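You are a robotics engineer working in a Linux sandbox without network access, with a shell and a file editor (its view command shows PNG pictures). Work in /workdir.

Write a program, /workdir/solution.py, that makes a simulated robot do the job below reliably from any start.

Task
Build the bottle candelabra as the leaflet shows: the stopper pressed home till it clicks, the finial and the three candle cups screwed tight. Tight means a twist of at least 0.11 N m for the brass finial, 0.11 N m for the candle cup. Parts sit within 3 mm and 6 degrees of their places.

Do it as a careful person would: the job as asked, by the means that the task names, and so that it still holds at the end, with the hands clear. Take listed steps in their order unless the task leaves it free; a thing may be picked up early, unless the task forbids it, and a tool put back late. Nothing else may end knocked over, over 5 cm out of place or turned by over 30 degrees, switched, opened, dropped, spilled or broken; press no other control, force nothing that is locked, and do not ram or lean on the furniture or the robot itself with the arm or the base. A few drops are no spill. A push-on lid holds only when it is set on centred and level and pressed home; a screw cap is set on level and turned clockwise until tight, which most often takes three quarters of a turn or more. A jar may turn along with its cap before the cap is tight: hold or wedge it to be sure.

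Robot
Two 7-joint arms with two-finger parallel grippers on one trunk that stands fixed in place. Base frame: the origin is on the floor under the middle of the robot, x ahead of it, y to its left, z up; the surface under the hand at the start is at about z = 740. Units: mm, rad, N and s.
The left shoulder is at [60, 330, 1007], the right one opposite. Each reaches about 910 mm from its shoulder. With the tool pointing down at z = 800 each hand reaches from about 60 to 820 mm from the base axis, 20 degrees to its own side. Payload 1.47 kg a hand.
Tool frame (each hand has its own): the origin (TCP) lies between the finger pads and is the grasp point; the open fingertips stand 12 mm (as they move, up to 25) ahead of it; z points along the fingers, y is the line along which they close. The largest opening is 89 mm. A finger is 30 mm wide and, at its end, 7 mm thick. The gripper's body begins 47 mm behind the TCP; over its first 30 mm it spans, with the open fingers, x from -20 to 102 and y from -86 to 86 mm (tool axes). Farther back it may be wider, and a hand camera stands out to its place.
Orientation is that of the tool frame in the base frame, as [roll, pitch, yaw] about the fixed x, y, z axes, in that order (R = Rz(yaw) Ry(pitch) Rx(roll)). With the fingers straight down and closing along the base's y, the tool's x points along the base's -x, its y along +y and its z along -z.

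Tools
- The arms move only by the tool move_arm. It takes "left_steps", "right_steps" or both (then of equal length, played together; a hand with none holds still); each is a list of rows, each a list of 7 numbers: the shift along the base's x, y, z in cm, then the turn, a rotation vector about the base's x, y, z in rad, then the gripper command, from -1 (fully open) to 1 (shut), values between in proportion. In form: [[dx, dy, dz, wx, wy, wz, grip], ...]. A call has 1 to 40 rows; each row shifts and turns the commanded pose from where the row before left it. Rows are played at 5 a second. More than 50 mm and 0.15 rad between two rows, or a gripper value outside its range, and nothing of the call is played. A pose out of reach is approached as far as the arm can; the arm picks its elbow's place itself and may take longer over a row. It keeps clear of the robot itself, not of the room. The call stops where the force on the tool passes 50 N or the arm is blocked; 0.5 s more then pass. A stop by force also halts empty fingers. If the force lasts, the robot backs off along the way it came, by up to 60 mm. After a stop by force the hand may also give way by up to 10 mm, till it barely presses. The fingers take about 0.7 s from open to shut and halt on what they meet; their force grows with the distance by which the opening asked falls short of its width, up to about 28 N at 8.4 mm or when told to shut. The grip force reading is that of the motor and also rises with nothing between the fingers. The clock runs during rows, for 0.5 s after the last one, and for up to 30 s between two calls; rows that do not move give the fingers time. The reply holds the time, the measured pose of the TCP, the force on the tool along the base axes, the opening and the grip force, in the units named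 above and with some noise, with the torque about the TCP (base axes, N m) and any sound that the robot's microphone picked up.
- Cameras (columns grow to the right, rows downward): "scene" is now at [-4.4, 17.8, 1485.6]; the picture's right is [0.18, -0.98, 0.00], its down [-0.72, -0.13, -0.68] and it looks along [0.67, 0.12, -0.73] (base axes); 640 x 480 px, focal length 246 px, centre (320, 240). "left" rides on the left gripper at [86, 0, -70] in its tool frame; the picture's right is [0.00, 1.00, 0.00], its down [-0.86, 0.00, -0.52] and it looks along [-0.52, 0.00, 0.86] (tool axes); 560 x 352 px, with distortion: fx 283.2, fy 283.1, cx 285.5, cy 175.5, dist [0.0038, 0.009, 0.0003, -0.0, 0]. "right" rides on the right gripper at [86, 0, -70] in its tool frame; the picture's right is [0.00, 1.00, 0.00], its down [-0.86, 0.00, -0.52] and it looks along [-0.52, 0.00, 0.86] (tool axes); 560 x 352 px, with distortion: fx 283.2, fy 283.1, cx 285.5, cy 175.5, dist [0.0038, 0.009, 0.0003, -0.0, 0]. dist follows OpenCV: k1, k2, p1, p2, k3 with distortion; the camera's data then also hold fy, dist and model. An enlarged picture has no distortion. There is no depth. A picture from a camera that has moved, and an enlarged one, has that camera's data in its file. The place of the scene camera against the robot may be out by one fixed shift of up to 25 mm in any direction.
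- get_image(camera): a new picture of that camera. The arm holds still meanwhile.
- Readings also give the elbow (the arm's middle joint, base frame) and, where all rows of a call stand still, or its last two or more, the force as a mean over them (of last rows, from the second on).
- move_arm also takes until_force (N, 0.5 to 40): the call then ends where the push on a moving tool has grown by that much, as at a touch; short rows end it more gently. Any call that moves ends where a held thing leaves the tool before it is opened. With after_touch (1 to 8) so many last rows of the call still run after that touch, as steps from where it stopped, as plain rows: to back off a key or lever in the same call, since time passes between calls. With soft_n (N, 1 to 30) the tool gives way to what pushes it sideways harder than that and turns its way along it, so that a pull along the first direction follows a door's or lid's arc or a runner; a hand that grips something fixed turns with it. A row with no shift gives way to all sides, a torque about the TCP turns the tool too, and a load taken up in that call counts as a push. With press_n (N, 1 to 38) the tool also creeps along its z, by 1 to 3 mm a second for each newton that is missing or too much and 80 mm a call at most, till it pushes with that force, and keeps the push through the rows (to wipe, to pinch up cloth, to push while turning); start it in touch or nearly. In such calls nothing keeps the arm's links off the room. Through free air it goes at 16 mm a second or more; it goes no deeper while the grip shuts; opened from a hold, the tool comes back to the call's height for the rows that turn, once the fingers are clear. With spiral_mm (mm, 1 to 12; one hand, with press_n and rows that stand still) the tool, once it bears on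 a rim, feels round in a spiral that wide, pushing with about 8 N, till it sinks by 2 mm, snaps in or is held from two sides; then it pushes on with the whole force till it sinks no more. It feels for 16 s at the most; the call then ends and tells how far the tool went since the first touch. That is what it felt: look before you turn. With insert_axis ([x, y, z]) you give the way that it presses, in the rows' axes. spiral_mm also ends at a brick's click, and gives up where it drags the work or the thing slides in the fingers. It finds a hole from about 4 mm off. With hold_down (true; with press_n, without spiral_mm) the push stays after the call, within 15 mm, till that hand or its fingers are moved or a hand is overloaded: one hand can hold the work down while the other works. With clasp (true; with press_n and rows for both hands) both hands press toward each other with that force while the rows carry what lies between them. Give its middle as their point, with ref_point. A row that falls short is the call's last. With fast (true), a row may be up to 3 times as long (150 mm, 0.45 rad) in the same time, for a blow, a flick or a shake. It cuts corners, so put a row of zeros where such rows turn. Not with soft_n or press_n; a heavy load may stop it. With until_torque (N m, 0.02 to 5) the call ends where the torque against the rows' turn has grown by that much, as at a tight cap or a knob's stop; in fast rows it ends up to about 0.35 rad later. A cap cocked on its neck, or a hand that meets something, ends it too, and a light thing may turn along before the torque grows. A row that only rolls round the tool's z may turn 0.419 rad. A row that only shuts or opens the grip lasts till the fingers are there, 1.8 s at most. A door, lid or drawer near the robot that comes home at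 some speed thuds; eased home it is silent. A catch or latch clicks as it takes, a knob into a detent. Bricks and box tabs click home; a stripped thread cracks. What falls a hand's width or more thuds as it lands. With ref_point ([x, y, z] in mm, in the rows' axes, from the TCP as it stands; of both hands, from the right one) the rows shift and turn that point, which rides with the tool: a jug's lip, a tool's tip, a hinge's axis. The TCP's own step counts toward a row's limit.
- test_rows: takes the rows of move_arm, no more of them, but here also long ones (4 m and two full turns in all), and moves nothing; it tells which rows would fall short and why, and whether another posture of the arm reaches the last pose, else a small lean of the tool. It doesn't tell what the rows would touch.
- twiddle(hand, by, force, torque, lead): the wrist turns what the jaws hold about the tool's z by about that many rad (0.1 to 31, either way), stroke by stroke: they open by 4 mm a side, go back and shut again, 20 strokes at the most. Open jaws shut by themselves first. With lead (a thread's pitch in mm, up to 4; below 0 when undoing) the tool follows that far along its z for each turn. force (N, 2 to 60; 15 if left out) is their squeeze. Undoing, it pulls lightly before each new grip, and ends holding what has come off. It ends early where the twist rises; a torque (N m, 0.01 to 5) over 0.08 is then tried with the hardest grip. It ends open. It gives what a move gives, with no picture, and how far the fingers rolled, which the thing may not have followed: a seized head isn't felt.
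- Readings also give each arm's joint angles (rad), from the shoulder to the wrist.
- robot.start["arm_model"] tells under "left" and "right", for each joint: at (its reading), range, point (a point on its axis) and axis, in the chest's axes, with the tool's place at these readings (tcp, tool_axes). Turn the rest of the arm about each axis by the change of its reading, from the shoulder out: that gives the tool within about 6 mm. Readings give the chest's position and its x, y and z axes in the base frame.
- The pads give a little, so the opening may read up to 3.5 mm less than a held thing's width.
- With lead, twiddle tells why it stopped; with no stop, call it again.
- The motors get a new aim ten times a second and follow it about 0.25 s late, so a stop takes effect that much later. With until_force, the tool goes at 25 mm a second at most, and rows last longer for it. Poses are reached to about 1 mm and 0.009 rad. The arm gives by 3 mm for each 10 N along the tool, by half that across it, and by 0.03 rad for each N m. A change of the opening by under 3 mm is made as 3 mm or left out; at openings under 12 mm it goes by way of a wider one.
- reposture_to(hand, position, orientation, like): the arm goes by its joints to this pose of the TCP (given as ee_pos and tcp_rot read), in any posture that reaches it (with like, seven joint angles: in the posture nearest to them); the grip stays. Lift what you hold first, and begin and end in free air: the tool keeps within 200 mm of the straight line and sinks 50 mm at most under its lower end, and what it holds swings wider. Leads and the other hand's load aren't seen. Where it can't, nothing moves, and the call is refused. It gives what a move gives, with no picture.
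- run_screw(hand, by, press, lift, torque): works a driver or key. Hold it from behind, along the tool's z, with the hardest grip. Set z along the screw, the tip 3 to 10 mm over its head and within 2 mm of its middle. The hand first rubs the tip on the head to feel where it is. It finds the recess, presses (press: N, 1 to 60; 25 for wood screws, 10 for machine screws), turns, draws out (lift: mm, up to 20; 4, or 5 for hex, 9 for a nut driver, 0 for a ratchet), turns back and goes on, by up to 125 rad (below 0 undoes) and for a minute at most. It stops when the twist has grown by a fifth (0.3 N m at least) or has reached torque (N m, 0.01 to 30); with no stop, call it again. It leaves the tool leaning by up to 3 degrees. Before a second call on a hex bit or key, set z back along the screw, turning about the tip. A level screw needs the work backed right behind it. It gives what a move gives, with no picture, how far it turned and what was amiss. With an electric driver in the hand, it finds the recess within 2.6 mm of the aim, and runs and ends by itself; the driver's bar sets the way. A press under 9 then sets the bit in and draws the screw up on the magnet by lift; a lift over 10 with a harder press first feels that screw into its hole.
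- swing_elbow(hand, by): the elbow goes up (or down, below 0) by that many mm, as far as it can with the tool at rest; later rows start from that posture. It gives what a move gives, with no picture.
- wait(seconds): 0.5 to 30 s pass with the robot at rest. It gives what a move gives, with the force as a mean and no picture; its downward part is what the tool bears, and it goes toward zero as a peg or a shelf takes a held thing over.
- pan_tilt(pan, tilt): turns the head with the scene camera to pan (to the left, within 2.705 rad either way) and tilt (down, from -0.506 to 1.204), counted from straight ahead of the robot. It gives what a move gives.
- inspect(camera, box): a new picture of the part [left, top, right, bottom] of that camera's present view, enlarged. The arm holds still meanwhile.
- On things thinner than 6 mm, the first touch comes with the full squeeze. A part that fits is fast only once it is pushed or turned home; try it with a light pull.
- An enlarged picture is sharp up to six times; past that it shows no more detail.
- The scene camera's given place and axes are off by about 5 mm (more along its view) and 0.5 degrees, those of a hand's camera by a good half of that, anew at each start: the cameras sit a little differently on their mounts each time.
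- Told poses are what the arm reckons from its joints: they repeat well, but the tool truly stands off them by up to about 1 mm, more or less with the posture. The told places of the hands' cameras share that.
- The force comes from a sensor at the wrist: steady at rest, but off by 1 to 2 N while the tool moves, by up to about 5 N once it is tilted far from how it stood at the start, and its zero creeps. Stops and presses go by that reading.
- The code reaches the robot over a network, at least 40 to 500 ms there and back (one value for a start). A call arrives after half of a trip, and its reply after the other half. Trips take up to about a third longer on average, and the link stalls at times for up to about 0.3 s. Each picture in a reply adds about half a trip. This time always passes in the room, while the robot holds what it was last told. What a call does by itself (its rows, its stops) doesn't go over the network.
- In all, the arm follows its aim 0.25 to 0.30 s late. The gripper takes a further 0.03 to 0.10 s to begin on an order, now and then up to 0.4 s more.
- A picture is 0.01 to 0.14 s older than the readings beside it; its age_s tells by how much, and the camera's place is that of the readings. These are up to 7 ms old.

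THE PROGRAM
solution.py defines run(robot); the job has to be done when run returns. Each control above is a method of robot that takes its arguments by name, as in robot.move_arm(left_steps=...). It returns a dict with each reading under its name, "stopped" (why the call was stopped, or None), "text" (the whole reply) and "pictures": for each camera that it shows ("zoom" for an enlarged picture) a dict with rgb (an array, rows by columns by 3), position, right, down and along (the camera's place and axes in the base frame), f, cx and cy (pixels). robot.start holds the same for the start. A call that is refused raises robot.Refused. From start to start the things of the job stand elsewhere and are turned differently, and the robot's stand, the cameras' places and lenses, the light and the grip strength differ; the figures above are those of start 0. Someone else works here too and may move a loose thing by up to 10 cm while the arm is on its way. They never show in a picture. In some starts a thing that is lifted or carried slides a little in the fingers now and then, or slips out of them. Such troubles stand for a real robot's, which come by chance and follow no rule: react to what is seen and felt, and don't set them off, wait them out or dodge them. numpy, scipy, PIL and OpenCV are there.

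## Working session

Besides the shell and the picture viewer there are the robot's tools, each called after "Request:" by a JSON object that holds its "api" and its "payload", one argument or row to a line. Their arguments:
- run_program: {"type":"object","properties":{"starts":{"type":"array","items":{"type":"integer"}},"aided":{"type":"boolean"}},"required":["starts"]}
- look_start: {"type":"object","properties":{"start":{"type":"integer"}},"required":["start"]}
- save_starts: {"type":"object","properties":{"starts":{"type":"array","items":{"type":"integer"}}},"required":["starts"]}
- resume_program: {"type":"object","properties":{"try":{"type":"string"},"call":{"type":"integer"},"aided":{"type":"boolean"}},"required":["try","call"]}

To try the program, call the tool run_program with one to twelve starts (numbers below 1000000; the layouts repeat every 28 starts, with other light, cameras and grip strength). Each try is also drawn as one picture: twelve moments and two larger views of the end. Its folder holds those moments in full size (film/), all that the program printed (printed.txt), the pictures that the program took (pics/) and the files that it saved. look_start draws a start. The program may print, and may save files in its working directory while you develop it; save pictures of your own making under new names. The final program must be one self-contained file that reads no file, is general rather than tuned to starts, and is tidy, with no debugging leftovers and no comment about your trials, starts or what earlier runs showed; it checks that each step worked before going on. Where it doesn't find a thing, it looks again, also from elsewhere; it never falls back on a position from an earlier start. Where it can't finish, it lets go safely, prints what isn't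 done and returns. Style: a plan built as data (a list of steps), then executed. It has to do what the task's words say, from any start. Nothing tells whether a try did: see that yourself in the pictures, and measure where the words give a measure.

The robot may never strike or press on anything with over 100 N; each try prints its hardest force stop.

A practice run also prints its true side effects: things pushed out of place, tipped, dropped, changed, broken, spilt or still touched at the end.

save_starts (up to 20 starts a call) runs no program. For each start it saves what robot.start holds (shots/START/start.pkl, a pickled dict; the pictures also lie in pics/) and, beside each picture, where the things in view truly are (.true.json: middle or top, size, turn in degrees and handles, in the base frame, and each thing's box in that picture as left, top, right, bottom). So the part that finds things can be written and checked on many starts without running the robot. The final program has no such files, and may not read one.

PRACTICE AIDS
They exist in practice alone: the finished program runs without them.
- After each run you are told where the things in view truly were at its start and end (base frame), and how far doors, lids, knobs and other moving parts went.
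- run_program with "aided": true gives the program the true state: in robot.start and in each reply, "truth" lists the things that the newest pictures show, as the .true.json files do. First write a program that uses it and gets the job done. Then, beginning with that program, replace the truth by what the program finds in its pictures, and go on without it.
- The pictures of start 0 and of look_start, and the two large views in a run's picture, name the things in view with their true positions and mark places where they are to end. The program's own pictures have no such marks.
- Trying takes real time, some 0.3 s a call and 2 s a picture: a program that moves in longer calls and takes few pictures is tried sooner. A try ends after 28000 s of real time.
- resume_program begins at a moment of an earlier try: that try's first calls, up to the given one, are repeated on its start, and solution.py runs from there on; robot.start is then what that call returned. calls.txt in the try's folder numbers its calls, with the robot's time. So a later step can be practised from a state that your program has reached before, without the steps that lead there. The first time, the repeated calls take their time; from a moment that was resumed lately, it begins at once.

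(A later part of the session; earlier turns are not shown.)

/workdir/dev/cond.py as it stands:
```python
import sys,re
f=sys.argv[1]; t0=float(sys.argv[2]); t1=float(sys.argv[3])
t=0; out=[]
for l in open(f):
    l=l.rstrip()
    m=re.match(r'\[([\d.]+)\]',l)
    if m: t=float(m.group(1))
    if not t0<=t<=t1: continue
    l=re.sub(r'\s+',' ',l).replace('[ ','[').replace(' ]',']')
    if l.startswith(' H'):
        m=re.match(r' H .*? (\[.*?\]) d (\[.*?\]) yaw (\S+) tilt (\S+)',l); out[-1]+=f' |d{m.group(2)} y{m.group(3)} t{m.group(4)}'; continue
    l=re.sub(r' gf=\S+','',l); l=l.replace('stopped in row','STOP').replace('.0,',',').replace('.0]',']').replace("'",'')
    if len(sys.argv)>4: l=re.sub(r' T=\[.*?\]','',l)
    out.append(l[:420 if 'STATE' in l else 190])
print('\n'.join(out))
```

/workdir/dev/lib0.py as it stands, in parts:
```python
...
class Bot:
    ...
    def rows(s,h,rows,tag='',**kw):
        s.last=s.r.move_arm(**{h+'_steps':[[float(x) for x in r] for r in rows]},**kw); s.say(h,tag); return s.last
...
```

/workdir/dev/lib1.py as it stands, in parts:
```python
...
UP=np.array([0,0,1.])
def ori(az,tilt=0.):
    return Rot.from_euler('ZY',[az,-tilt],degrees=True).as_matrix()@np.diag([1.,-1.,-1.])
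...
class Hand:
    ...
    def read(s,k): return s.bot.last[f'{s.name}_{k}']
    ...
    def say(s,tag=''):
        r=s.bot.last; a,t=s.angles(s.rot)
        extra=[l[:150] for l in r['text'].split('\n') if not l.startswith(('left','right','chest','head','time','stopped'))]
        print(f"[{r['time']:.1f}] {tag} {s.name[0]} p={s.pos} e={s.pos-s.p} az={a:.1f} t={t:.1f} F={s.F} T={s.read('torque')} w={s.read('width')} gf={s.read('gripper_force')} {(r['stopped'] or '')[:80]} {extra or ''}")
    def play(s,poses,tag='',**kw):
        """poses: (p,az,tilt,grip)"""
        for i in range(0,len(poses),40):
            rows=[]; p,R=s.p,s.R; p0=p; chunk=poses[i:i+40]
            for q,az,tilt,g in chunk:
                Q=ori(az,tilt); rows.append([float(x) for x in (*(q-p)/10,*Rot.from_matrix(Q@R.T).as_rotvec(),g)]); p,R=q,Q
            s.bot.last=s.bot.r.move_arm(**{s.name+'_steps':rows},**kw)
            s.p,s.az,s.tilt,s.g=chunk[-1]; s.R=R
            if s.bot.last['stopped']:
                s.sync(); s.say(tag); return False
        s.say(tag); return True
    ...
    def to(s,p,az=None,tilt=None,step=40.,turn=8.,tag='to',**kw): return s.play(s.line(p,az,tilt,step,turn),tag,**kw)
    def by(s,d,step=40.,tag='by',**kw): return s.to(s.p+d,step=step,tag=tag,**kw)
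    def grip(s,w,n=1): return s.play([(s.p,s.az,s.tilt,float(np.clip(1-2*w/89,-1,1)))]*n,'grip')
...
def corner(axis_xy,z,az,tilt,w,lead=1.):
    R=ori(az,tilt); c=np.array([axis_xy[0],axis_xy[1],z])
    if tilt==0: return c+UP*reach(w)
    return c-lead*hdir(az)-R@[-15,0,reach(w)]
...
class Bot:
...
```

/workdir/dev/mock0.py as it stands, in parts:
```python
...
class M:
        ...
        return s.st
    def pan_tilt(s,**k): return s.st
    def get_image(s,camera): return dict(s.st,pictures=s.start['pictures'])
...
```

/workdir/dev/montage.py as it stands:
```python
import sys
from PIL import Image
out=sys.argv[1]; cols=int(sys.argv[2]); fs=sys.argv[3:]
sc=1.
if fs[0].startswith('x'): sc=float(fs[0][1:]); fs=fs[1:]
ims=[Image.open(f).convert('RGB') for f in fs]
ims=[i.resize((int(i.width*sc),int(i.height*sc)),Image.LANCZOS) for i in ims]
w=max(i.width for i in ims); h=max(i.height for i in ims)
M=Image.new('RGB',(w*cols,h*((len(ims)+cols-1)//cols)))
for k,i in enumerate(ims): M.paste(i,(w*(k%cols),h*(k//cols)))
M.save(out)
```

```bash
cd /workdir; python dev/cond.py runs/020_start4/printed.txt 170 300 s | cut -c1-140 | grep -v STATE | awk 'NR>5' | head -60; grep -c MOVED runs/020_start*/printed.txt; grep "heard" runs/020_start[24]/printed.txt | cut -c1-50,150-260 | head -20; grep "   off" runs/020_start[24]/printed.txt | cut -c1-120
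```

```text
[176.8] to r p=[479.3 -48.9 999.7] e=[-0.7 1.1 -0.3] az=20.4 t=42.7 F=[0.1 0.7 -0.3] w=88.8
[179.9] to l p=[501.8 329.2 1019.9] e=[1.8 -0.8 -0.1] az=-60.0 t=0.3 F=[-0.8 0.3 0.4] w=40.4
[181] to r p=[570.9 -67.2 998.9] e=[0.3 0.4 -1.1] az=30.2 t=42.5 F=[-1.1 0.5 -0.2] w=69.6
[182.6] to r p=[570.6 -66.2 827.4] e=[0. 1.4 -0.1] az=30.1 t=42.6 F=[-0.2 0.5 -0.5] w=69.6
 look pan0_pre0 ([575, -65, 754], 0, 0)
[183.6] to r p=[571.1 -66.5 789.7] e=[0.5 1.1 0.2] az=30.1 t=42.6 F=[-0.5 0.1 -0.2] w=69.6
[184.7] to r p=[570.6 -66.9 777.2] e=[0. 0.7 -0.3] az=30.1 t=42.5 F=[-0.4 0.4 -0.3] w=69.6
[186.4] grip r p=[570.7 -67.1 777.3] e=[0.1 0.5 -0.2] az=30.1 t=42.6 F=[-0.4 0.2 -0.2] w=47.2 |d[4.3 3.1 -22.3] y1.0 t0
[187.8] by r p=[570.6 -67.3 801.7] e=[0. 0.3 -0.8] az=30.1 t=42.5 F=[-0.6 0.3 -0.5] w=47.2 |d[3.4 3.3 -22.7] y1.0 t0
[189.6] to r p=[570. -66.7 1029.8] e=[-0.6 0.9 -0.2] az=30.1 t=42.5 F=[-0.2 0.5 -0.6] w=47.2 |d[4. 2.7 -22.8] y1.0 t0
[193.3] to l p=[646.3 263.7 1049.8] e=[0.8 1.3 0.] az=-60.2 t=89.9 F=[-2.3 -1.6 3.6] w=40.4
[194.9] to r p=[721.2 51.9 1000.4] e=[-0.1 0.3 -0.8] az=30.1 t=42.6 F=[0.1 0.8 -0.1] w=47.2 |d[3.8 3.1 -22.4] y1.0 t0
[195.9] to r p=[751.3 69.9 1002.6] e=[-0.3 0.8 1.4] az=30.0 t=42.7 F=[0.1 0.4 0.5] w=47.2 |d[3.7 3.1 -22.6] y1.0 t0
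[196.7] to r p=[751.4 70.1 993.5] e=[-0.2 1. -0.7] az=30.1 t=42.6 F=[-0.7 0.4 -0.5] w=47.2 |d[4.6 2.9 -22.5] y1.0 t0
 off [-4.4 -1.9 28.2] -> [-4.6 -2.9 28.5] tilt 0
[197.6] to r p=[751.5 69.9 988.8] e=[-0.1 0.8 -1.4] az=30.2 t=42.5 F=[-0.3 0.4 -0.2] w=47.2 |d[4.5 3.1 -22.8] y1.0 t0
[199.6] to r p=[751.3 70.4 979.8] e=[-0.3 1.3 1.6] az=30.1 t=42.7 F=[-0.2 0.8 2.8] w=47.2 |d[4.7 3.6 -22.8] y1.0 t0
[200.5] grip r p=[751.3 70.3 977.5] e=[-0.3 1.2 -0.7] az=30.1 t=42.7 F=[-0.4 0.6 -0.4] w=62.4 [heard: thud]
[201.8] by r p=[751.8 70.1 1027.8] e=[0.2 1. -0.4] az=30.2 t=42.7 F=[-0.7 0. -0.2] w=62.4
[203.9] to r p=[599.9 -99.3 1039.1] e=[-0.1 0.7 -0.9] az=30.1 t=42.9 F=[-0.3 0.5 -0.4] w=62.0
[204.9] to r p=[569.8 -144.6 1039.8] e=[-0.8 1. -0.2] az=30.1 t=42.7 F=[-0.4 0.2 -0.3] w=70.4
[207] to r p=[570.5 -144.9 827.4] e=[-0.1 0.7 -0.1] az=30.1 t=42.6 F=[-0.6 0.2 0.] w=70.4
 look pan1_pre0 ([575, -143, 754], 0, 0)
[208.1] to r p=[569.9 -144.7 788.9] e=[-0.7 0.9 -0.6] az=30.1 t=42.5 F=[-0.5 0.7 -0.3] w=70.4
[209.3] to r p=[570.3 -144.9 777.2] e=[-0.3 0.7 -0.3] az=30.1 t=42.5 F=[-0.3 0.3 0.2] w=70.4
[211] grip r p=[570.3 -144.9 776.7] e=[-0.3 0.7 -0.8] az=30.1 t=42.5 F=[-0.2 0.3 -0.2] w=47.2 |d[3.7 2.9 -21.7] y1.0 t0
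[212.3] by r p=[570.1 -145.1 802.3] e=[-0.5 0.5 -0.2] az=30.1 t=42.4 F=[-0.6 0.4 -0.5] w=47.2 |d[3.9 3.1 -22.3] y1.0 t0
[214.2] to r p=[569.5 -145.4 1028.8] e=[-1.1 0.2 -1.2] az=30.0 t=42.5 F=[-0.3 0.5 -0.8] w=47.2 |d[4.5 3.4 -22.8] y1.0 t0
[216.3] to l p=[537.9 325.5 1049.8] e=[0.4 0.7 0.] az=-60.1 t=90.2 F=[-2. -2.1 3.5] w=40.4
[218.2] to r p=[613.5 115. 1000.9] e=[0.5 1. -0.3] az=29.9 t=42.5 F=[-0.4 0.5 -0.2] w=47.2 |d[3.5 3. -21.9] y1.0 t0
[219.2] to r p=[642.8 132.9 1000.6] e=[-0.5 1.4 -0.6] az=30.2 t=42.5 F=[-0.5 0.4 -0.3] w=47.2 |d[4.2 3.1 -22.6] y1.0 t0
[220] to r p=[643.1 131.9 993.9] e=[-0.2 0.4 -0.3] az=30.1 t=42.5 F=[-0.4 0.6 -0.8] w=47.2 |d[3.9 3.1 -21.9] y1.0 t0
 off [-4.7 -1.9 28.2] -> [-3.9 -3.1 27.9] tilt 0
[220.9] to r p=[643.1 132.1 990.1] e=[-0.2 0.6 -0.1] az=30.1 t=42.5 F=[-0.3 0.4 -0.3] w=47.2 |d[3.9 2.9 -22.1] y1.0 t0
[222.9] to r p=[643.5 132.4 977.] e=[0.2 0.9 -1.2] az=30.1 t=42.4 F=[-0.1 0. -0.3] w=47.2 |d[3.5 2.6 -22.] y1.0 t0
[223.8] grip r p=[643.2 132.5 977.7] e=[-0.1 1. -0.5] az=30.1 t=42.5 F=[-0.4 0.3 -0.2] w=62.4
[225] by r p=[643.6 131.7 1028.3] e=[0.3 0.2 0.1] az=30.0 t=42.5 F=[-0.1 0.2 0.] w=62.4
[227.2] to r p=[599.9 -99.2 1039.3] e=[-0.1 0.8 -0.7] az=30.1 t=42.5 F=[0.1 0.5 -0.2] w=62.4
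[228.5] to r p=[569.9 -222.9 1040.4] e=[-0.7 0.7 0.4] az=30.2 t=42.7 F=[-0.5 1. 0.3] w=70.4
[230.4] to r p=[570.2 -222.5 827.6] e=[-0.4 1.1 0.1] az=30.1 t=42.5 F=[-0.5 0.4 -0.4] w=70.4
 look pan2_pre0 ([575, -221, 754], 0, 0)
[231.4] to r p=[570.8 -222.9 789.8] e=[0.2 0.7 0.3] az=30.1 t=42.6 F=[-0.5 0.2 -0.2] w=70.4
[232.6] to r p=[570.1 -223.4 777.7] e=[-0.5 0.2 0.2] az=30.1 t=42.5 F=[-0.7 0.1 0.] w=70.4
[234] grip r p=[570.6 -222.9 777.7] e=[0. 0.7 0.2] az=30.1 t=42.5 F=[-0.3 0.3 -0.3] w=47.2 |d[3.4 2.9 -22.7] y1.0 t0
[235.4] by r p=[570. -223.4 802.] e=[-0.6 0.2 -0.5] az=30.1 t=42.5 F=[-0.3 0.2 -0.3] w=47.2 |d[4. 3.4 -23.] y1.0 t0
[237.3] to r p=[570.6 -223.2 1030.6] e=[0. 0.4 0.6] az=30.1 t=42.6 F=[-0.1 0.1 -0.1] w=47.2 |d[4.4 3.2 -23.6] y1.0 t0
[238.7] to l p=[538.1 200.1 1049.8] e=[0.6 1. 0.] az=-60.1 t=90.1 F=[-2.4 -1.9 3.2] w=40.4
[241.2] to r p=[613.2 -12.5 1001.3] e=[0.4 -0.2 -0.4] az=30.0 t=42.5 F=[-0.4 0.4 -0.3] w=47.2 |d[3.8 2.5 -23.3] y1.0 t0
[242.2] to r p=[642.8 5.1 1001.5] e=[-0.3 -0.1 -0.2] az=30.1 t=42.5 F=[-0.2 0.5 -0.1] w=47.2 |d[4.2 2.9 -22.5] y1.0 t0
[243.7] to r p=[643.1 6.2 995.5] e=[0. 1. 0.8] az=30.1 t=42.5 F=[-0.5 0.3 -0.2] w=47.2 |d[2.9 2.8 -23.5] y1.0 t0
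 off [-4.9 -2.4 28.7] -> [-3.9 -2.8 28.5] tilt 0
[244.7] to r p=[642.8 6. 991.] e=[-0.3 0.8 0.3] az=30.1 t=42.5 F=[-0.1 0.7 -0.3] w=47.2 |d[4.2 3. -23.] y1.0 t0
[246.7] to r p=[642.6 6. 980.1] e=[-0.5 0.8 1.4] az=30.1 t=42.5 F=[-0.7 -0.7 1.2] w=47.2 |d[3.4 3. -23.1] y1.0 t1
[248.1] grip r p=[642.7 5.8 979.1] e=[-0.4 0.6 0.4] az=30.1 t=42.5 F=[0.1 0.5 0.] w=62.4
[249.3] by r p=[642.4 5.6 1028.9] e=[-0.7 0.4 0.2] az=30.1 t=42.5 F=[0.1 0.4 -0.6] w=62.4
[250.7] to r p=[599.1 -98.9 1040.] e=[-0.9 1.1 0.] az=30.1 t=42.6 F=[-0.4 0.4 -0.4] w=62.4
[251.8] to l p=[520.6 291.3 1000.2] e=[0.6 1.3 0.2] az=-60.0 t=70.2 F=[-2. -1.3 4.] w=88.8
[253.6] to l p=[623. 179.7 860.6] e=[1.5 1.4 0.6] az=-60.1 t=70.2 F=[-1.3 -1.5 3.4] w=88.8
[255.6] to l p=[683.2 74.9 825.7] e=[0.6 2.5 -0.3] az=-59.9 t=70.6 F=[-2.7 1.3 2.8] w=88.8
[257.2] grip l p=[682.5 73.3 825.9] e=[-0.1 0.9 -0.1] az=-60.0 t=70.6 F=[-4.1 0.6 3.2] w=58.0
runs/020_start2/printed.txt:1
runs/020_start3/printed.txt:0
runs/020_start4/printed.txt:0
runs/020_start5/printed.txt:0
runs/020_start2/printed.txt:[95.9] by l p=[684.3    ['heard: snap']
runs/020_start2/printed.txt:[483.1] grip r p=[ 6851 gf=0.1  ['heard: thud, thud']
runs/020_start2/printed.txt:[749.4] grip r p=[ 616 gf=0.0  ['heard: thud, thud']
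runs/020_start2/printed.txt:[1039.9] grip r p=[ 747 gf=0.1  ['heard: thud']
runs/020_start2/printed.txt:[1067.4] grip r p=[ 74 gf=0.1  ['heard: thud']
runs/020_start4/printed.txt:[91.5] by l p=[685.9  .0  ['heard: snap']
runs/020_start4/printed.txt:[200.5] grip r p=[751.gf=0.0  ['heard: thud']
runs/020_start4/printed.txt:[280.5] grip r p=[759.f=0.0  ['heard: thud']
runs/020_start4/printed.txt:[543.5] back r p=[ 6650 gf=0.1  ['heard: thud']
runs/020_start4/printed.txt:[801.4] grip r p=[ 623f=0.0  ['heard: thud']
runs/020_start4/printed.txt:[804.0] back r p=[ 627 gf=0.0  ['heard: thud, thud, thud, thud']
runs/020_start4/printed.txt:[1060.6] grip r p=[8686 gf=0.2  ['heard: thud']
runs/020_start2/printed.txt:   off [ -1.9   0.3 155.9] -> [ -0.8   1.3 156.4] tilt 1
runs/020_start2/printed.txt:   off [-1.4 -0.2 47.5] -> [-0.1  0.7 47.6] tilt 0
runs/020_start2/printed.txt:   off [-18.1  28.2  21.9] -> [-16.9  29.   22.1] tilt 0
runs/020_start2/printed.txt:   off [-1.7  0.6 25.6] -> [-0.4  1.4 25.1] tilt 0
runs/020_start2/printed.txt:   off [-5.1 -3.4 29.3] -> [-5.7 -2.6 29.5] tilt 0
runs/020_start2/printed.txt:   off [-4.5 -3.8 28.9] -> [-5.  -2.2 28.6] tilt 0
runs/020_start2/printed.txt:   off [-4.2 -3.2 29.2] -> [-4.8 -2.6 29.5] tilt 0
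runs/020_start2/printed.txt:   off [-4.7 -4.5 42.9] -> [-5.7 -2.9 43. ] tilt 0
runs/020_start2/printed.txt:   off [-5.6 -3.9 46.8] -> [-6.6 -3.3 47.2] tilt 1
runs/020_start2/printed.txt:   off [-5.6 -4.2 53.2] -> [-5.4 -2.9 53.8] tilt 1
runs/020_start2/printed.txt:   off [-5.  -4.2 81. ] -> [-6.  -3.8 81.5] tilt 0
runs/020_start2/printed.txt:   off [-5.4 -4.8 80.7] -> [-20.4  -5.9 132.4] tilt 11
runs/020_start2/printed.txt:   off [-6.  -3.2 81.2] -> [-21.5  -5.3 132.8] tilt 11
runs/020_start4/printed.txt:   off [ -0.2   0.7 156.8] -> [ -0.3   0.4 157.5] tilt 0
runs/020_start4/printed.txt:   off [ 0.1  2.2 48. ] -> [-1.1  1.4 48.4] tilt 0
runs/020_start4/printed.txt:   off [-16.5  29.9  22.4] -> [-17.7  29.6  23. ] tilt 0
runs/020_start4/printed.txt:   off [-0.2  2.5 26. ] -> [-0.9  1.3 26.6] tilt 0
runs/020_start4/printed.txt:   off [-4.4 -1.9 28.2] -> [-4.6 -2.9 28.5] tilt 0
runs/020_start4/printed.txt:   off [-4.7 -1.9 28.2] -> [-3.9 -3.1 27.9] tilt 0
runs/020_start4/printed.txt:   off [-4.9 -2.4 28.7] -> [-3.9 -2.8 28.5] tilt 0
runs/020_start4/printed.txt:   off [-5.7 -3.1 42.8] -> [-4.7 -3.4 43.2] tilt 0
runs/020_start4/printed.txt:   off [-6.5 -2.3 48.4] -> [-4.8 -3.3 50. ] tilt 3
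runs/020_start4/printed.txt:   off [-5.7 -2.6 56.2] -> [-4.6 -3.  56.6] tilt 2
runs/020_start4/printed.txt:   off [-5.1 -2.9 83.1] -> [-5.6 -2.4 82.6] tilt 2
```

```bash
cd /workdir; grep -B4 -A4 MOVED runs/020_start2/printed.txt | cut -c1-150; python dev/cond.py runs/020_start4/printed.txt 1040 1064 s | cut -c1-190 | grep -v STATE; python dev/cond.py runs/020_start5/printed.txt 64 67 | cut -c1-400; grep "left the tool" runs/020_start5/printed.txt
```

```text
[259.2] to r p=[ 570.3 -224.4  828.2] e=[-0.3 -0.8  0.7] az=29.8 t=42.1 F=[ 0.3 -0.1 -0.2] T=[-0.01, 0.0, 0.04] w=70.4 gf=0.0  
   look pan2_pre0 ([575.0, -221.0, 754.0], 0.0, 0)
[260.4] to r p=[ 570.1 -224.4  790.2] e=[-0.5 -0.8  0.7] az=29.8 t=42.0 F=[ 0.3 -0.2 -0.2] T=[0.0, -0.01, 0.04] w=70.4 gf=0.1  
[261.7] to r p=[ 570.5 -224.   778. ] e=[-0.1 -0.4  0.5] az=29.8 t=42.0 F=[ 0.6 -0.4 -0.6] T=[0.05, 0.0, 0.08] w=70.4 gf=0.1  
   MOVED LATE [15. 84.]
[262.9] by r p=[ 569.1 -224.3  897. ] e=[-1.5 -0.7 -0.5] az=29.8 t=41.8 F=[ 0.3 -0.9 -0.5] T=[0.09, -0.01, 0.1] w=70.4 gf=0.1  
[264.3] to r p=[ 585.6 -140.   898.2] e=[ 0.  -0.4  0.7] az=29.7 t=42.0 F=[ 0.3 -0.2 -0.3] T=[0.02, -0.01, 0.04] w=70.4 gf=0.1  
[265.5] to r p=[ 585.2 -140.6  828.2] e=[-0.4 -1.   0.7] az=29.7 t=42.0 F=[ 0.5 -0.3 -0.4] T=[0.02, 0.01, 0.05] w=70.4 gf=0.1  
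   look pan2_pre1 ([590.0, -137.0, 754.0], -1.0, 0)
[1040] to r p=[718.7 -82.8 1070.1] e=[-0.8 0.4 20.1] az=30.4 t=42.5 F=[0.1 0.5 -0.1] w=45.2
[1041.7] to r p=[719.1 -82.6 902.8] e=[-0.4 0.6 20.4] az=30.3 t=42.4 F=[-0.1 0.2 0.] w=45.2
 look can0_pre0 ([725, -80, 784], 0, 0)
[1043.7] to r p=[719.8 -82.4 843.4] e=[0.3 0.8 19.] az=30.2 t=42.4 F=[0.1 0.2 0.2] w=45.2
[1045] to r p=[719.9 -82.9 832.1] e=[0.4 0.3 19.7] az=30.2 t=42.4 F=[0.1 0.3 0.2] w=45.2
[1046.2] grip r p=[719.7 -82.9 831.9] e=[0.2 0.3 19.5] az=30.3 t=42.4 F=[0. 0.4 0.1] w=18.8 |d[5.3 3.9 -47.9] y0.0 t2
[1047.6] by r p=[719.6 -83.1 856.4] e=[0.1 0.1 19.] az=30.2 t=42.4 F=[-0.2 0.3 0.] w=18.8 |d[5.4 3.1 -47.4] y0.0 t2
[1049.4] to r p=[719.9 -83.4 1092.5] e=[0.4 -0.2 17.5] az=30.2 t=42.4 F=[0.2 0.7 -0.8] w=18.8 |d[5.1 3.4 -47.5] y0.0 t2
[1052.5] to l p=[851.7 216. 1081.1] e=[0.2 0.6 1.3] az=-59.9 t=90.1 F=[-2.6 -2.6 3.4] w=88.8
[1054.3] to r p=[868.2 -19. 946.3] e=[-62.7 -25.1 81.2] az=30.2 t=42.6 F=[-0.1 0.1 0.1] w=18.8 |d[5.8 3. -48.3] y0.0 t2
[1055.3] to r p=[868.4 -19.2 946.1] e=[-88.5 -40.3 81.] az=30.2 t=42.6 F=[0.3 0.6 0.] w=18.8 |d[5.6 3.2 -48.1] y0.0 t2
[1056.2] to r p=[868.4 -19.4 943.6] e=[-88.5 -40.5 80.5] az=30.2 t=42.5 F=[-0.5 0.3 -0.2] w=18.8 |d[5.6 2.4 -47.6] y0.0 t2
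 off [-5.1 -2.9 83.1] -> [-5.6 -2.4 82.6] tilt 2
[1057.3] to r p=[868.4 -19.4 940.4] e=[-88.5 -40.5 81.3] az=30.3 t=42.6 F=[-0.2 0.4 -0.1] w=18.8 |d[5.6 2.4 -47.4] y0.0 t2
[1059.6] to r p=[868.4 -19.4 915.4] e=[-88.5 -40.5 80.3] az=30.4 t=42.6 F=[-0.5 0.5 0.] w=18.8 |d[5.6 3.4 -47.4] y0.0 t2
[1060.6] grip r p=[868.4 -19.4 915.5] e=[-88.5 -40.5 80.4] az=30.4 t=42.6 F=[-0.5 0.5 0.1] w=39.6 [heard: thud]
[1061.8] by r p=[866.5 -20.8 965.2] e=[-90.4 -41.9 70.1] az=30.3 t=42.6 F=[-0.5 0.1 0.1] w=39.6
[64.6] grip l p=[709.5 210.1 906.4] e=[-0.5 0.1 1.4] az=-59.9 t=-0.0 F=[0.2 0. 0.1] T=[0, 0.04, 0.01] w=26.8 |d[0.5 -0.1 -82.4] y0.0 t0
[66.2] by l p=[709.4 210.4 931.7] e=[0. 0. 0.] az=-59.9 t=0.0 F=[0.3 -0.3 0.] T=[0.06, 0.05, 0.01] w=0.0 STOP 3 (left hand): the held thing left the tool; the commanded pose i |d[2.6 -0.4 -107.7] y0.0 t0
[67] by l p=[709.3 210.7 956.6] e=[-0.1 0.3 -0.1] az=-59.8 t=0.0 F=[-0.1 0. -0.1] T=[0.01, -0.01, 0.01] w=0.0 |d[2.7 -0.7 -132.6] y0.0 t0
[66.2] by l p=[709.4 210.4 931.7] e=[0. 0. 0.] az=-59.9 t=0.0 F=[ 0.3 -0.3  0. ] T=[0.06, 0.05, 0.01] w=0.0 gf=22.7 stopped in row 3 (left hand): the held thing left the tool; the commanded pose i 
```

```bash
cd /workdir; python - <<'EOF'
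s=open('dev/lib1.py').read()
old=s[s.index("            rows=[]; p,R=s.p,s.R; p0=p"):s.index("            s.bot.last=s.bot.r.move_arm")]
new='''            rows=[]; p,R=s.p,s.R; chunk=poses[i:i+40]
            for q,az,tilt,g in chunk:
                d=np.round((q-p)/10,2); w=np.round(Rot.from_matrix(ori(az,tilt)@R.T).as_rotvec(),3)
                rows.append([float(x) for x in (*d,*w,g)]); p,R=p+10*d,Rot.from_rotvec(w).as_matrix()@R
'''
s=s.replace(old,new).replace("s.p,s.az,s.tilt,s.g=chunk[-1]; s.R=R","_,s.az,s.tilt,s.g=chunk[-1]; s.p,s.R=p,R")
s=s.replace("l[:150] for l in","l[:250] for l in").replace("[:80]} {extra","[:200]} {extra")
open('dev/lib1.py','w').write(s)
EOF
cat > dev/e15.py <<'EOF'
def run(robot):
    b=Bot(robot); L,R=b.L,b.R
    log=open('log.txt','w'); held={}
    def find(name,near):
        c=[x for x in b.last.get('truth') or [] if name in x['name']]
        c.sort(key=lambda x:np.linalg.norm(np.array(x['centre'])[:len(near)]-near))
        return c[0]
    def say(s,tag=''):
        r=b.last; t=f"[{r['time']:.1f}] {tag} {s.name[0]} p={s.pos} e={s.pos-s.p} w={s.read('width')} {(r['stopped'] or '')[:200]}"
        if 'heard' in r['text']: t+=' '+r['text'][r['text'].index('heard'):][:30]
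        if s.name in held:
            x=find(held[s.name],s.pos-UP*30); t+=f" | {x['name']} {x['centre']} d={np.array(x['centre'])-s.pos} yaw={x.get('yaw')} tilt={x.get('tilt')}"
        print(t,file=log,flush=True)
    Hand.say=say
    L.to([450,330,1050],-60,0,turn=8.5); R.to([500,-130,1030],0,42,turn=8.5); robot.get_image(camera='right')
    R.to([500,-200,1030],30,42)
    top=lambda z:(lambda c:(np.array([*c,z]),-60,0))
    cg=lambda z,w:(lambda c:(corner(c,z,30,42,w),30,42))
    jobs=[(L,'stopper',[575,205],top(799),55),(R,'pan',[575,-65],cg(750.5,48),70),(L,'finial',[570,135],top(777),50),(R,'cup',[647,-145],cg(763,25),50),
          (R,'red candle',[725,-210],cg(784,19),45),(L,'bottle',[710,210],top(905),60),(R,'cup',[647,-215],cg(763,25),50)]
    for h,name,c,tcp,w in jobs:
        h.g=1-2*w/89; c=np.array(c,float)
        for k in range(3):
            c=np.array(find(name,c)['centre'][:2]); p,az,t=tcp(c)
            h.to([p[0],p[1],max(p[2]+60,h.p[2])],az,t)
            moved=False
            for dz in (110,60,30,0):
                if p[2]+dz>h.p[2]: continue
                h.to(p+UP*dz,step=25); x=find(name,c)
                if np.linalg.norm(x['centre'][:2]-c)>2: print('MOVED',name,x['centre'][:2]-c,'at dz',dz,file=log); moved=True; break
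            if moved: h.by(UP*80); continue
            held[h.name]=name; h.grip(0)
            ok=h.by(UP*15,step=10) and h.by(UP*35) and h.to([*p[:2],985]) and h.by([-60,40,0]) and h.by([60,-40,0]) and h.to(p+UP*40)
            if ok: h.to(p+UP*1,step=10,until_force=5)
            else: b.last=robot.wait(seconds=1.); say(h,'after')
            held.pop(h.name); h.grip(w); h.to([*h.p[:2],990]); break
        if h is L: L.to([500,300,990])
    log.close()
EOF
cat dev/lib1.py dev/e15.py > solution.py; sed -i 's/    def pan_tilt(s,\*\*k): return s.st/    def pan_tilt(s,**k): return s.st\n    def wait(s,**k): return s.st/' dev/mock0.py; python dev/mock0.py; tail -3 /tmp/mock/log.txt
```

```text
[130.8] to r p=[ 641.6 -218.1  792.3] e=[0. 0. 0.] w=20  | candle cup [647.0, -215.0, 765.0] d=[  5.4   3.1 -27.3] yaw=0.0 tilt=0
[131.6] grip r p=[ 641.6 -218.1  792.3] e=[0. 0. 0.] w=50.0 
[133.2] to r p=[ 641.6 -218.1  990. ] e=[0. 0. 0.] w=50.0 
```

Request:
{"api": "run_program", "payload": {
  "starts": [5,6,7,8,9,10,11,12],
  "aided": true
}}

```text
start 5: the program ran to its end; ended at 167 s after 116 calls; force stops 0; side effects: none; picture: runs/021_start5/film.png
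truly, at the start (base frame, mm): small banded bottle middle [710.0, 210.0, 824.0], turned 0.0 degrees; three-armed bracket middle [663.0, 315.0, 775.0], turned -90.0 degrees; drip pan middle [575.0, -65.0, 754.0], turned 0.0 degrees; short red candle middle [725.0, -80.0, 784.0], turned 0.0 degrees; drip pan middle [575.0, -143.0, 754.0], turned 0.0 degrees; short red candle middle [725.0, -145.0, 784.0], turned 0.0 degrees; drip pan middle [575.0, -221.0, 754.0], turned 0.0 degrees; short red candle middle [725.0, -210.0, 784.0], turned 0.0 degrees; brass stopper middle [575.0, 205.0, 779.0], turned 0.0 degrees; brass finial middle [570.0, 135.0, 765.0], turned 0.0 degrees; candle cup middle [647.0, -75.0, 765.0], turned 0.0 degrees; candle cup middle [647.0, -145.0, 765.0], turned 0.0 degrees; candle cup middle [647.0, -215.0, 765.0], turned 0.0 degrees; work board middle [650.0, 70.0, 756.0], turned -90.0 degrees; iron foot middle [685.0, 70.0, 766.0], turned -90.0 degrees
truly, at the end (base frame, mm): small banded bottle middle [709.0, 211.0, 824.0], turned 0.0 degrees; three-armed bracket middle [663.0, 315.0, 775.0], turned -90.0 degrees; drip pan middle [575.0, -65.0, 754.0], turned 1.0 degrees; short red candle middle [725.0, -80.0, 784.0], turned 0.0 degrees; drip pan middle [575.0, -143.0, 754.0], turned 0.0 degrees; short red candle middle [725.0, -145.0, 784.0], turned 0.0 degrees; drip pan middle [575.0, -221.0, 754.0], turned 0.0 degrees; short red candle middle [725.0, -210.0, 784.0], turned 1.0 degrees; brass stopper middle [575.0, 205.0, 779.0], turned 1.0 degrees; brass finial middle [570.0, 135.0, 765.0], turned 1.0 degrees; candle cup middle [647.0, -75.0, 765.0], turned 0.0 degrees; candle cup middle [634.0, -117.0, 765.0], turned -1.0 degrees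; candle cup middle [647.0, -215.0, 765.0], turned 0.0 degrees; tea towel middle [677.0, -489.0, 761.0], its own corners [[565.0, -495.0, 741.0], [656.0, -537.0, 741.0], [805.0, -512.0, 741.0], [662.0, -516.0, 799.0]], 20% lying open; work board middle [650.0, 70.0, 756.0], turned -90.0 degrees; iron foot middle [685.0, 70.0, 766.0], turned -90.0 degrees

start 6: the program ran to its end; ended at 180 s after 108 calls; force stops 0; side effects: none; picture: runs/021_start6/film.png
truly, at the start (base frame, mm): small banded bottle middle [710.0, 210.0, 824.0], turned 0.0 degrees; three-armed bracket middle [663.0, 315.0, 775.0], turned -90.0 degrees; drip pan middle [575.0, -65.0, 754.0], turned 0.0 degrees; short red candle middle [725.0, -80.0, 784.0], turned 0.0 degrees; drip pan middle [575.0, -143.0, 754.0], turned 0.0 degrees; short red candle middle [725.0, -145.0, 784.0], turned 0.0 degrees; drip pan middle [575.0, -221.0, 754.0], turned 0.0 degrees; short red candle middle [725.0, -210.0, 784.0], turned 0.0 degrees; brass stopper middle [575.0, 205.0, 779.0], turned 0.0 degrees; brass finial middle [570.0, 135.0, 765.0], turned 0.0 degrees; candle cup middle [647.0, -75.0, 765.0], turned 0.0 degrees; candle cup middle [647.0, -145.0, 765.0], turned 0.0 degrees; candle cup middle [647.0, -215.0, 765.0], turned 0.0 degrees; work board middle [650.0, 70.0, 756.0], turned -90.0 degrees; iron foot middle [685.0, 70.0, 766.0], turned -90.0 degrees
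truly, at the end (base frame, mm): small banded bottle middle [710.0, 210.0, 824.0], turned 0.0 degrees; three-armed bracket middle [663.0, 315.0, 775.0], turned -90.0 degrees; drip pan middle [575.0, -66.0, 754.0], turned 1.0 degrees; short red candle middle [725.0, -80.0, 784.0], turned 0.0 degrees; drip pan middle [575.0, -143.0, 754.0], turned 0.0 degrees; short red candle middle [725.0, -145.0, 784.0], turned 0.0 degrees; drip pan middle [575.0, -221.0, 754.0], turned 0.0 degrees; short red candle middle [725.0, -210.0, 784.0], turned 1.0 degrees; brass stopper middle [575.0, 205.0, 779.0], turned 1.0 degrees; brass finial middle [570.0, 135.0, 765.0], turned 6.0 degrees; candle cup middle [647.0, -75.0, 765.0], turned 0.0 degrees; candle cup middle [647.0, -146.0, 765.0], turned 0.0 degrees; candle cup middle [654.0, -193.0, 762.0], turned 10.0 degrees; tea towel middle [677.0, -489.0, 761.0], its own corners [[565.0, -495.0, 741.0], [656.0, -537.0, 741.0], [805.0, -512.0, 741.0], [662.0, -516.0, 799.0]], 20% lying open; work board middle [650.0, 70.0, 756.0], turned -90.0 degrees; iron foot middle [685.0, 70.0, 766.0], turned -90.0 degrees

start 7: the program ran to its end; ended at 213 s after 111 calls; force stops 0; side effects: none; picture: runs/021_start7/film.png
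truly, at the start (base frame, mm): small banded bottle middle [710.0, 210.0, 824.0], turned 0.0 degrees; three-armed bracket middle [663.0, 315.0, 775.0], turned -90.0 degrees; drip pan middle [575.0, -65.0, 754.0], turned 0.0 degrees; short red candle middle [725.0, -80.0, 784.0], turned 0.0 degrees; drip pan middle [575.0, -143.0, 754.0], turned 0.0 degrees; short red candle middle [725.0, -145.0, 784.0], turned 0.0 degrees; drip pan middle [575.0, -221.0, 754.0], turned 0.0 degrees; short red candle middle [725.0, -210.0, 784.0], turned 0.0 degrees; brass stopper middle [575.0, 205.0, 779.0], turned 0.0 degrees; brass finial middle [570.0, 135.0, 765.0], turned 0.0 degrees; candle cup middle [647.0, -75.0, 765.0], turned 0.0 degrees; candle cup middle [647.0, -145.0, 765.0], turned 0.0 degrees; candle cup middle [647.0, -215.0, 765.0], turned 0.0 degrees; work board middle [650.0, 70.0, 756.0], turned -90.0 degrees; iron foot middle [685.0, 70.0, 766.0], turned -90.0 degrees
truly, at the end (base frame, mm): small banded bottle middle [709.0, 210.0, 824.0], turned 0.0 degrees; three-armed bracket middle [663.0, 315.0, 775.0], turned -90.0 degrees; drip pan middle [577.0, -65.0, 754.0], turned 1.0 degrees; short red candle middle [725.0, -80.0, 784.0], turned 0.0 degrees; drip pan middle [575.0, -143.0, 754.0], turned 0.0 degrees; short red candle middle [725.0, -145.0, 784.0], turned 0.0 degrees; drip pan middle [575.0, -221.0, 754.0], turned 0.0 degrees; short red candle middle [725.0, -210.0, 784.0], turned 1.0 degrees; brass stopper middle [576.0, 205.0, 779.0], turned 1.0 degrees; brass finial middle [570.0, 135.0, 765.0], turned 1.0 degrees; candle cup middle [647.0, -75.0, 765.0], turned 0.0 degrees; candle cup middle [647.0, -145.0, 765.0], turned 0.0 degrees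; candle cup middle [646.0, -215.0, 765.0], turned 0.0 degrees; tea towel middle [677.0, -489.0, 761.0], its own corners [[565.0, -495.0, 741.0], [656.0, -537.0, 741.0], [805.0, -512.0, 741.0], [662.0, -516.0, 799.0]], 20% lying open; work board middle [650.0, 70.0, 756.0], turned -90.0 degrees; iron foot middle [685.0, 70.0, 766.0], turned -90.0 degrees

start 8: the program ran to its end; ended at 180 s after 116 calls; force stops 0; side effects: none; picture: runs/021_start8/film.png
truly, at the start (base frame, mm): small banded bottle middle [710.0, 210.0, 824.0], turned 0.0 degrees; three-armed bracket middle [663.0, 315.0, 775.0], turned -90.0 degrees; drip pan middle [575.0, -65.0, 754.0], turned 0.0 degrees; short red candle middle [725.0, -80.0, 784.0], turned 0.0 degrees; drip pan middle [575.0, -143.0, 754.0], turned 0.0 degrees; short red candle middle [725.0, -145.0, 784.0], turned 0.0 degrees; drip pan middle [575.0, -221.0, 754.0], turned 0.0 degrees; short red candle middle [725.0, -210.0, 784.0], turned 0.0 degrees; brass stopper middle [575.0, 205.0, 779.0], turned 0.0 degrees; brass finial middle [570.0, 135.0, 765.0], turned 0.0 degrees; candle cup middle [647.0, -75.0, 765.0], turned 0.0 degrees; candle cup middle [647.0, -145.0, 765.0], turned 0.0 degrees; candle cup middle [647.0, -215.0, 765.0], turned 0.0 degrees; work board middle [650.0, 70.0, 756.0], turned -90.0 degrees; iron foot middle [685.0, 70.0, 766.0], turned -90.0 degrees
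truly, at the end (base frame, mm): small banded bottle middle [710.0, 210.0, 824.0], turned 0.0 degrees; three-armed bracket middle [663.0, 315.0, 775.0], turned -90.0 degrees; drip pan middle [570.0, -7.0, 754.0], turned 0.0 degrees; short red candle middle [725.0, -80.0, 784.0], turned 0.0 degrees; drip pan middle [575.0, -143.0, 754.0], turned 0.0 degrees; short red candle middle [725.0, -145.0, 784.0], turned 0.0 degrees; drip pan middle [575.0, -221.0, 754.0], turned 0.0 degrees; short red candle middle [725.0, -209.0, 784.0], turned 0.0 degrees; brass stopper middle [576.0, 205.0, 779.0], turned 1.0 degrees; brass finial middle [570.0, 135.0, 765.0], turned 1.0 degrees; candle cup middle [647.0, -75.0, 765.0], turned 0.0 degrees; candle cup middle [646.0, -144.0, 765.0], turned 0.0 degrees; candle cup middle [647.0, -214.0, 765.0], turned 0.0 degrees; tea towel middle [677.0, -489.0, 761.0], its own corners [[565.0, -495.0, 741.0], [656.0, -537.0, 741.0], [805.0, -512.0, 741.0], [662.0, -516.0, 799.0]], 20% lying open; work board middle [650.0, 70.0, 756.0], turned -90.0 degrees; iron foot middle [685.0, 70.0, 766.0], turned -90.0 degrees

start 9: the program ran to its end; ended at 166 s after 111 calls; force stops 0; side effects: none; picture: runs/021_start9/film.png
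truly, at the start (base frame, mm): small banded bottle middle [710.0, 210.0, 824.0], turned 0.0 degrees; three-armed bracket middle [663.0, 315.0, 775.0], turned -90.0 degrees; drip pan middle [575.0, -65.0, 754.0], turned 0.0 degrees; short red candle middle [725.0, -80.0, 784.0], turned 0.0 degrees; drip pan middle [575.0, -143.0, 754.0], turned 0.0 degrees; short red candle middle [725.0, -145.0, 784.0], turned 0.0 degrees; drip pan middle [575.0, -221.0, 754.0], turned 0.0 degrees; short red candle middle [725.0, -210.0, 784.0], turned 0.0 degrees; brass stopper middle [575.0, 205.0, 779.0], turned 0.0 degrees; brass finial middle [570.0, 135.0, 765.0], turned 0.0 degrees; candle cup middle [647.0, -75.0, 765.0], turned 0.0 degrees; candle cup middle [647.0, -145.0, 765.0], turned 0.0 degrees; candle cup middle [647.0, -215.0, 765.0], turned 0.0 degrees; work board middle [650.0, 70.0, 756.0], turned -90.0 degrees; iron foot middle [685.0, 70.0, 766.0], turned -90.0 degrees
truly, at the end (base frame, mm): small banded bottle middle [710.0, 210.0, 824.0], turned 0.0 degrees; three-armed bracket middle [663.0, 315.0, 775.0], turned -90.0 degrees; drip pan middle [575.0, -65.0, 754.0], turned 1.0 degrees; short red candle middle [725.0, -80.0, 784.0], turned 0.0 degrees; drip pan middle [575.0, -143.0, 754.0], turned 0.0 degrees; short red candle middle [725.0, -145.0, 784.0], turned 0.0 degrees; drip pan middle [575.0, -221.0, 754.0], turned 0.0 degrees; short red candle middle [725.0, -210.0, 784.0], turned 1.0 degrees; brass stopper middle [575.0, 205.0, 779.0], turned 1.0 degrees; brass finial middle [570.0, 135.0, 765.0], turned 1.0 degrees; candle cup middle [647.0, -75.0, 765.0], turned 0.0 degrees; candle cup middle [647.0, -145.0, 765.0], turned 0.0 degrees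; candle cup middle [647.0, -215.0, 765.0], turned 0.0 degrees; tea towel middle [677.0, -489.0, 761.0], its own corners [[565.0, -495.0, 741.0], [656.0, -537.0, 741.0], [805.0, -512.0, 741.0], [662.0, -516.0, 799.0]], 20% lying open; work board middle [650.0, 70.0, 756.0], turned -90.0 degrees; iron foot middle [685.0, 70.0, 766.0], turned -90.0 degrees

start 10: the program ran to its end; ended at 168 s after 111 calls; force stops 0; side effects: none; picture: runs/021_start10/film.png
truly, at the start (base frame, mm): small banded bottle middle [710.0, 210.0, 824.0], turned 0.0 degrees; three-armed bracket middle [663.0, 315.0, 775.0], turned -90.0 degrees; drip pan middle [575.0, -65.0, 754.0], turned 0.0 degrees; short red candle middle [725.0, -80.0, 784.0], turned 0.0 degrees; drip pan middle [575.0, -143.0, 754.0], turned 0.0 degrees; short red candle middle [725.0, -145.0, 784.0], turned 0.0 degrees; drip pan middle [575.0, -221.0, 754.0], turned 0.0 degrees; short red candle middle [725.0, -210.0, 784.0], turned 0.0 degrees; brass stopper middle [575.0, 205.0, 779.0], turned 0.0 degrees; brass finial middle [570.0, 135.0, 765.0], turned 0.0 degrees; candle cup middle [647.0, -75.0, 765.0], turned 0.0 degrees; candle cup middle [647.0, -145.0, 765.0], turned 0.0 degrees; candle cup middle [647.0, -215.0, 765.0], turned 0.0 degrees; work board middle [650.0, 70.0, 756.0], turned -90.0 degrees; iron foot middle [685.0, 70.0, 766.0], turned -90.0 degrees
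truly, at the end (base frame, mm): small banded bottle middle [711.0, 210.0, 824.0], turned 0.0 degrees; three-armed bracket middle [663.0, 315.0, 775.0], turned -90.0 degrees; drip pan middle [575.0, -66.0, 754.0], turned 1.0 degrees; short red candle middle [725.0, -80.0, 784.0], turned 0.0 degrees; drip pan middle [575.0, -143.0, 754.0], turned 0.0 degrees; short red candle middle [725.0, -145.0, 784.0], turned 0.0 degrees; drip pan middle [575.0, -221.0, 754.0], turned 0.0 degrees; short red candle middle [725.0, -211.0, 784.0], turned 1.0 degrees; brass stopper middle [576.0, 205.0, 779.0], turned 1.0 degrees; brass finial middle [570.0, 135.0, 765.0], turned 1.0 degrees; candle cup middle [647.0, -75.0, 765.0], turned 0.0 degrees; candle cup middle [648.0, -146.0, 765.0], turned 0.0 degrees; candle cup middle [647.0, -216.0, 765.0], turned 0.0 degrees; tea towel middle [677.0, -489.0, 761.0], its own corners [[565.0, -495.0, 741.0], [656.0, -537.0, 741.0], [805.0, -512.0, 741.0], [662.0, -516.0, 799.0]], 20% lying open; work board middle [650.0, 70.0, 756.0], turned -90.0 degrees; iron foot middle [685.0, 70.0, 766.0], turned -90.0 degrees

start 11: the program ran to its end; ended at 172 s after 111 calls; force stops 0; side effects: none; picture: runs/021_start11/film.png
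truly, at the start (base frame, mm): small banded bottle middle [710.0, 210.0, 824.0], turned 0.0 degrees; three-armed bracket middle [663.0, 315.0, 775.0], turned -90.0 degrees; drip pan middle [575.0, -65.0, 754.0], turned 0.0 degrees; short red candle middle [725.0, -80.0, 784.0], turned 0.0 degrees; drip pan middle [575.0, -143.0, 754.0], turned 0.0 degrees; short red candle middle [725.0, -145.0, 784.0], turned 0.0 degrees; drip pan middle [575.0, -221.0, 754.0], turned 0.0 degrees; short red candle middle [725.0, -210.0, 784.0], turned 0.0 degrees; brass stopper middle [575.0, 205.0, 779.0], turned 0.0 degrees; brass finial middle [570.0, 135.0, 765.0], turned 0.0 degrees; candle cup middle [647.0, -75.0, 765.0], turned 0.0 degrees; candle cup middle [647.0, -145.0, 765.0], turned 0.0 degrees; candle cup middle [647.0, -215.0, 765.0], turned 0.0 degrees; work board middle [650.0, 70.0, 756.0], turned -90.0 degrees; iron foot middle [685.0, 70.0, 766.0], turned -90.0 degrees
truly, at the end (base frame, mm): small banded bottle middle [711.0, 210.0, 824.0], turned 0.0 degrees; three-armed bracket middle [663.0, 315.0, 775.0], turned -90.0 degrees; drip pan middle [576.0, -65.0, 754.0], turned 1.0 degrees; short red candle middle [725.0, -80.0, 784.0], turned 0.0 degrees; drip pan middle [575.0, -143.0, 754.0], turned 0.0 degrees; short red candle middle [725.0, -145.0, 784.0], turned 0.0 degrees; drip pan middle [575.0, -221.0, 754.0], turned 0.0 degrees; short red candle middle [725.0, -210.0, 784.0], turned 3.0 degrees; brass stopper middle [574.0, 205.0, 779.0], turned 1.0 degrees; brass finial middle [570.0, 135.0, 765.0], turned 10.0 degrees; candle cup middle [647.0, -75.0, 765.0], turned 0.0 degrees; candle cup middle [646.0, -146.0, 765.0], turned 0.0 degrees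; candle cup middle [647.0, -216.0, 765.0], turned -3.0 degrees; tea towel middle [677.0, -489.0, 761.0], its own corners [[565.0, -495.0, 741.0], [656.0, -537.0, 741.0], [805.0, -512.0, 741.0], [662.0, -516.0, 799.0]], 20% lying open; work board middle [650.0, 70.0, 756.0], turned -90.0 degrees; iron foot middle [685.0, 70.0, 766.0], turned -90.0 degrees

start 12: the program ran to its end; ended at 210 s after 111 calls; force stops 0; side effects: none; picture: runs/021_start12/film.png
truly, at the start (base frame, mm): small banded bottle middle [710.0, 210.0, 824.0], turned 0.0 degrees; three-armed bracket middle [663.0, 315.0, 775.0], turned -90.0 degrees; drip pan middle [575.0, -65.0, 754.0], turned 0.0 degrees; short red candle middle [725.0, -80.0, 784.0], turned 0.0 degrees; drip pan middle [575.0, -143.0, 754.0], turned 0.0 degrees; short red candle middle [725.0, -145.0, 784.0], turned 0.0 degrees; drip pan middle [575.0, -221.0, 754.0], turned 0.0 degrees; short red candle middle [725.0, -210.0, 784.0], turned 0.0 degrees; brass stopper middle [575.0, 205.0, 779.0], turned 0.0 degrees; brass finial middle [570.0, 135.0, 765.0], turned 0.0 degrees; candle cup middle [647.0, -75.0, 765.0], turned 0.0 degrees; candle cup middle [647.0, -145.0, 765.0], turned 0.0 degrees; candle cup middle [647.0, -215.0, 765.0], turned 0.0 degrees; work board middle [650.0, 70.0, 756.0], turned -90.0 degrees; iron foot middle [685.0, 70.0, 766.0], turned -90.0 degrees; tea towel middle [677.0, -489.0, 761.0], its own corners [[565.0, -495.0, 741.0], [656.0, -537.0, 741.0], [805.0, -512.0, 741.0], [662.0, -516.0, 799.0]], 20% lying open
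truly, at the end (base frame, mm): small banded bottle middle [711.0, 210.0, 824.0], turned 0.0 degrees; three-armed bracket middle [663.0, 315.0, 775.0], turned -90.0 degrees; drip pan middle [575.0, -65.0, 754.0], turned 1.0 degrees; short red candle middle [725.0, -80.0, 784.0], turned 0.0 degrees; drip pan middle [575.0, -143.0, 754.0], turned 0.0 degrees; short red candle middle [725.0, -145.0, 784.0], turned 0.0 degrees; drip pan middle [575.0, -221.0, 754.0], turned 0.0 degrees; short red candle middle [725.0, -210.0, 784.0], turned 1.0 degrees; brass stopper middle [574.0, 205.0, 779.0], turned 1.0 degrees; brass finial middle [570.0, 134.0, 765.0], turned 1.0 degrees; candle cup middle [647.0, -75.0, 765.0], turned 0.0 degrees; candle cup middle [646.0, -145.0, 765.0], turned 0.0 degrees; candle cup middle [647.0, -214.0, 765.0], turned 0.0 degrees; tea towel middle [677.0, -489.0, 761.0], its own corners [[565.0, -495.0, 741.0], [656.0, -537.0, 741.0], [805.0, -512.0, 741.0], [662.0, -516.0, 799.0]], 20% lying open; work board middle [650.0, 70.0, 756.0], turned -90.0 degrees; iron foot middle [685.0, 70.0, 766.0], turned -90.0 degrees
```

```bash
cd /workdir; cat > dev/slides.py <<'EOF'
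import sys,re,numpy as np
for f in sys.argv[1:]:
    print('==',f); d0=None
    for l in open(f):
        if 'MOVED' in l or 'stopped' in l and 'push' not in l or 'heard' in l or 'after' in l: print('  ',re.sub(r'\s+',' ',l)[:330]); continue
        m=re.search(r'd=\[(.*?)\] yaw=(\S+) tilt=(\S+)',l)
        if not m: d0=None; continue
        d=np.array([float(x) for x in m.group(1).split()]); t=float(m.group(3))
        if d0 is None: d0,t0=d,t
        elif np.abs(d-d0).max()>1.7 or abs(t-t0)>1: print('   slide',d-d0,re.sub(r'\s+',' ',l)[:200]); d0,t0=d,t
EOF
python dev/slides.py runs/021_start*/log.txt
```

```text
== runs/021_start10/log.txt
== runs/021_start11/log.txt
   slide [-0.5  0.5 -3.3] [122.2] to r p=[ 720. -213.3 854.3] e=[ 0.5 -0.1 1.9] w=18.4 | short red candle [725.0, -210.0, 822.0] d=[ 5. 3.3 -32.3] yaw=2.0 tilt=0 
== runs/021_start12/log.txt
== runs/021_start5/log.txt
   MOVED cup [-13. 28.] at dz 30 
== runs/021_start6/log.txt
   slide [-0.1  0.4 -2.2] [28.2] to l p=[575. 205.1 839.1] e=[0. 0.1 0.1] w=29.2 | brass stopper [575.0, 205.0, 817.0] d=[ 0. -0.1 -22.1] yaw=1.0 tilt=0 
   [175.5] to r p=[ 641.3 -218.6 983.1] e=[0. 0. 0.] w=0.0 stopped in row 4 (right hand): the held thing left the tool; the commanded pose is now the measured one heard: thud 
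   stopped in row 4 ( | candle cup [653.0, -193.0, 762.0] d=[ 11.7 25.6 -221.1] yaw=10.0 tilt=90 
   [177.2] after r p=[ 641.3 -218.6 983.2] e=[0. 0. 0.1] w=0.0 | candle cup [654.0, -193.0, 762.0] d=[ 12.7 25.6 -221.2] yaw=10.0 tilt=90 
== runs/021_start7/log.txt
== runs/021_start8/log.txt
   MOVED pan [-3. 34.] at dz 30 
== runs/021_start9/log.txt
```

```bash
cd /workdir; python dev/montage.py pics/m1.png 4 x0.6 runs/020_start3/{cal_left0,cal_right1,bottle_pre0,bottle_grip,bottle_hover,stopper_pre0,stopper_hover,bracket_pre0,bracket_grip,bracket_hover,finial_pre0,finial_hover,pan0_pre0,pan0_aside,pan0_hover,pan0_obs,pan0_done,cup0_pre0,cup0_aside,cup0_hover,can0_pre0,can0_aside,can0_hover,can0_obs}.png
```

```text
(no output)
```

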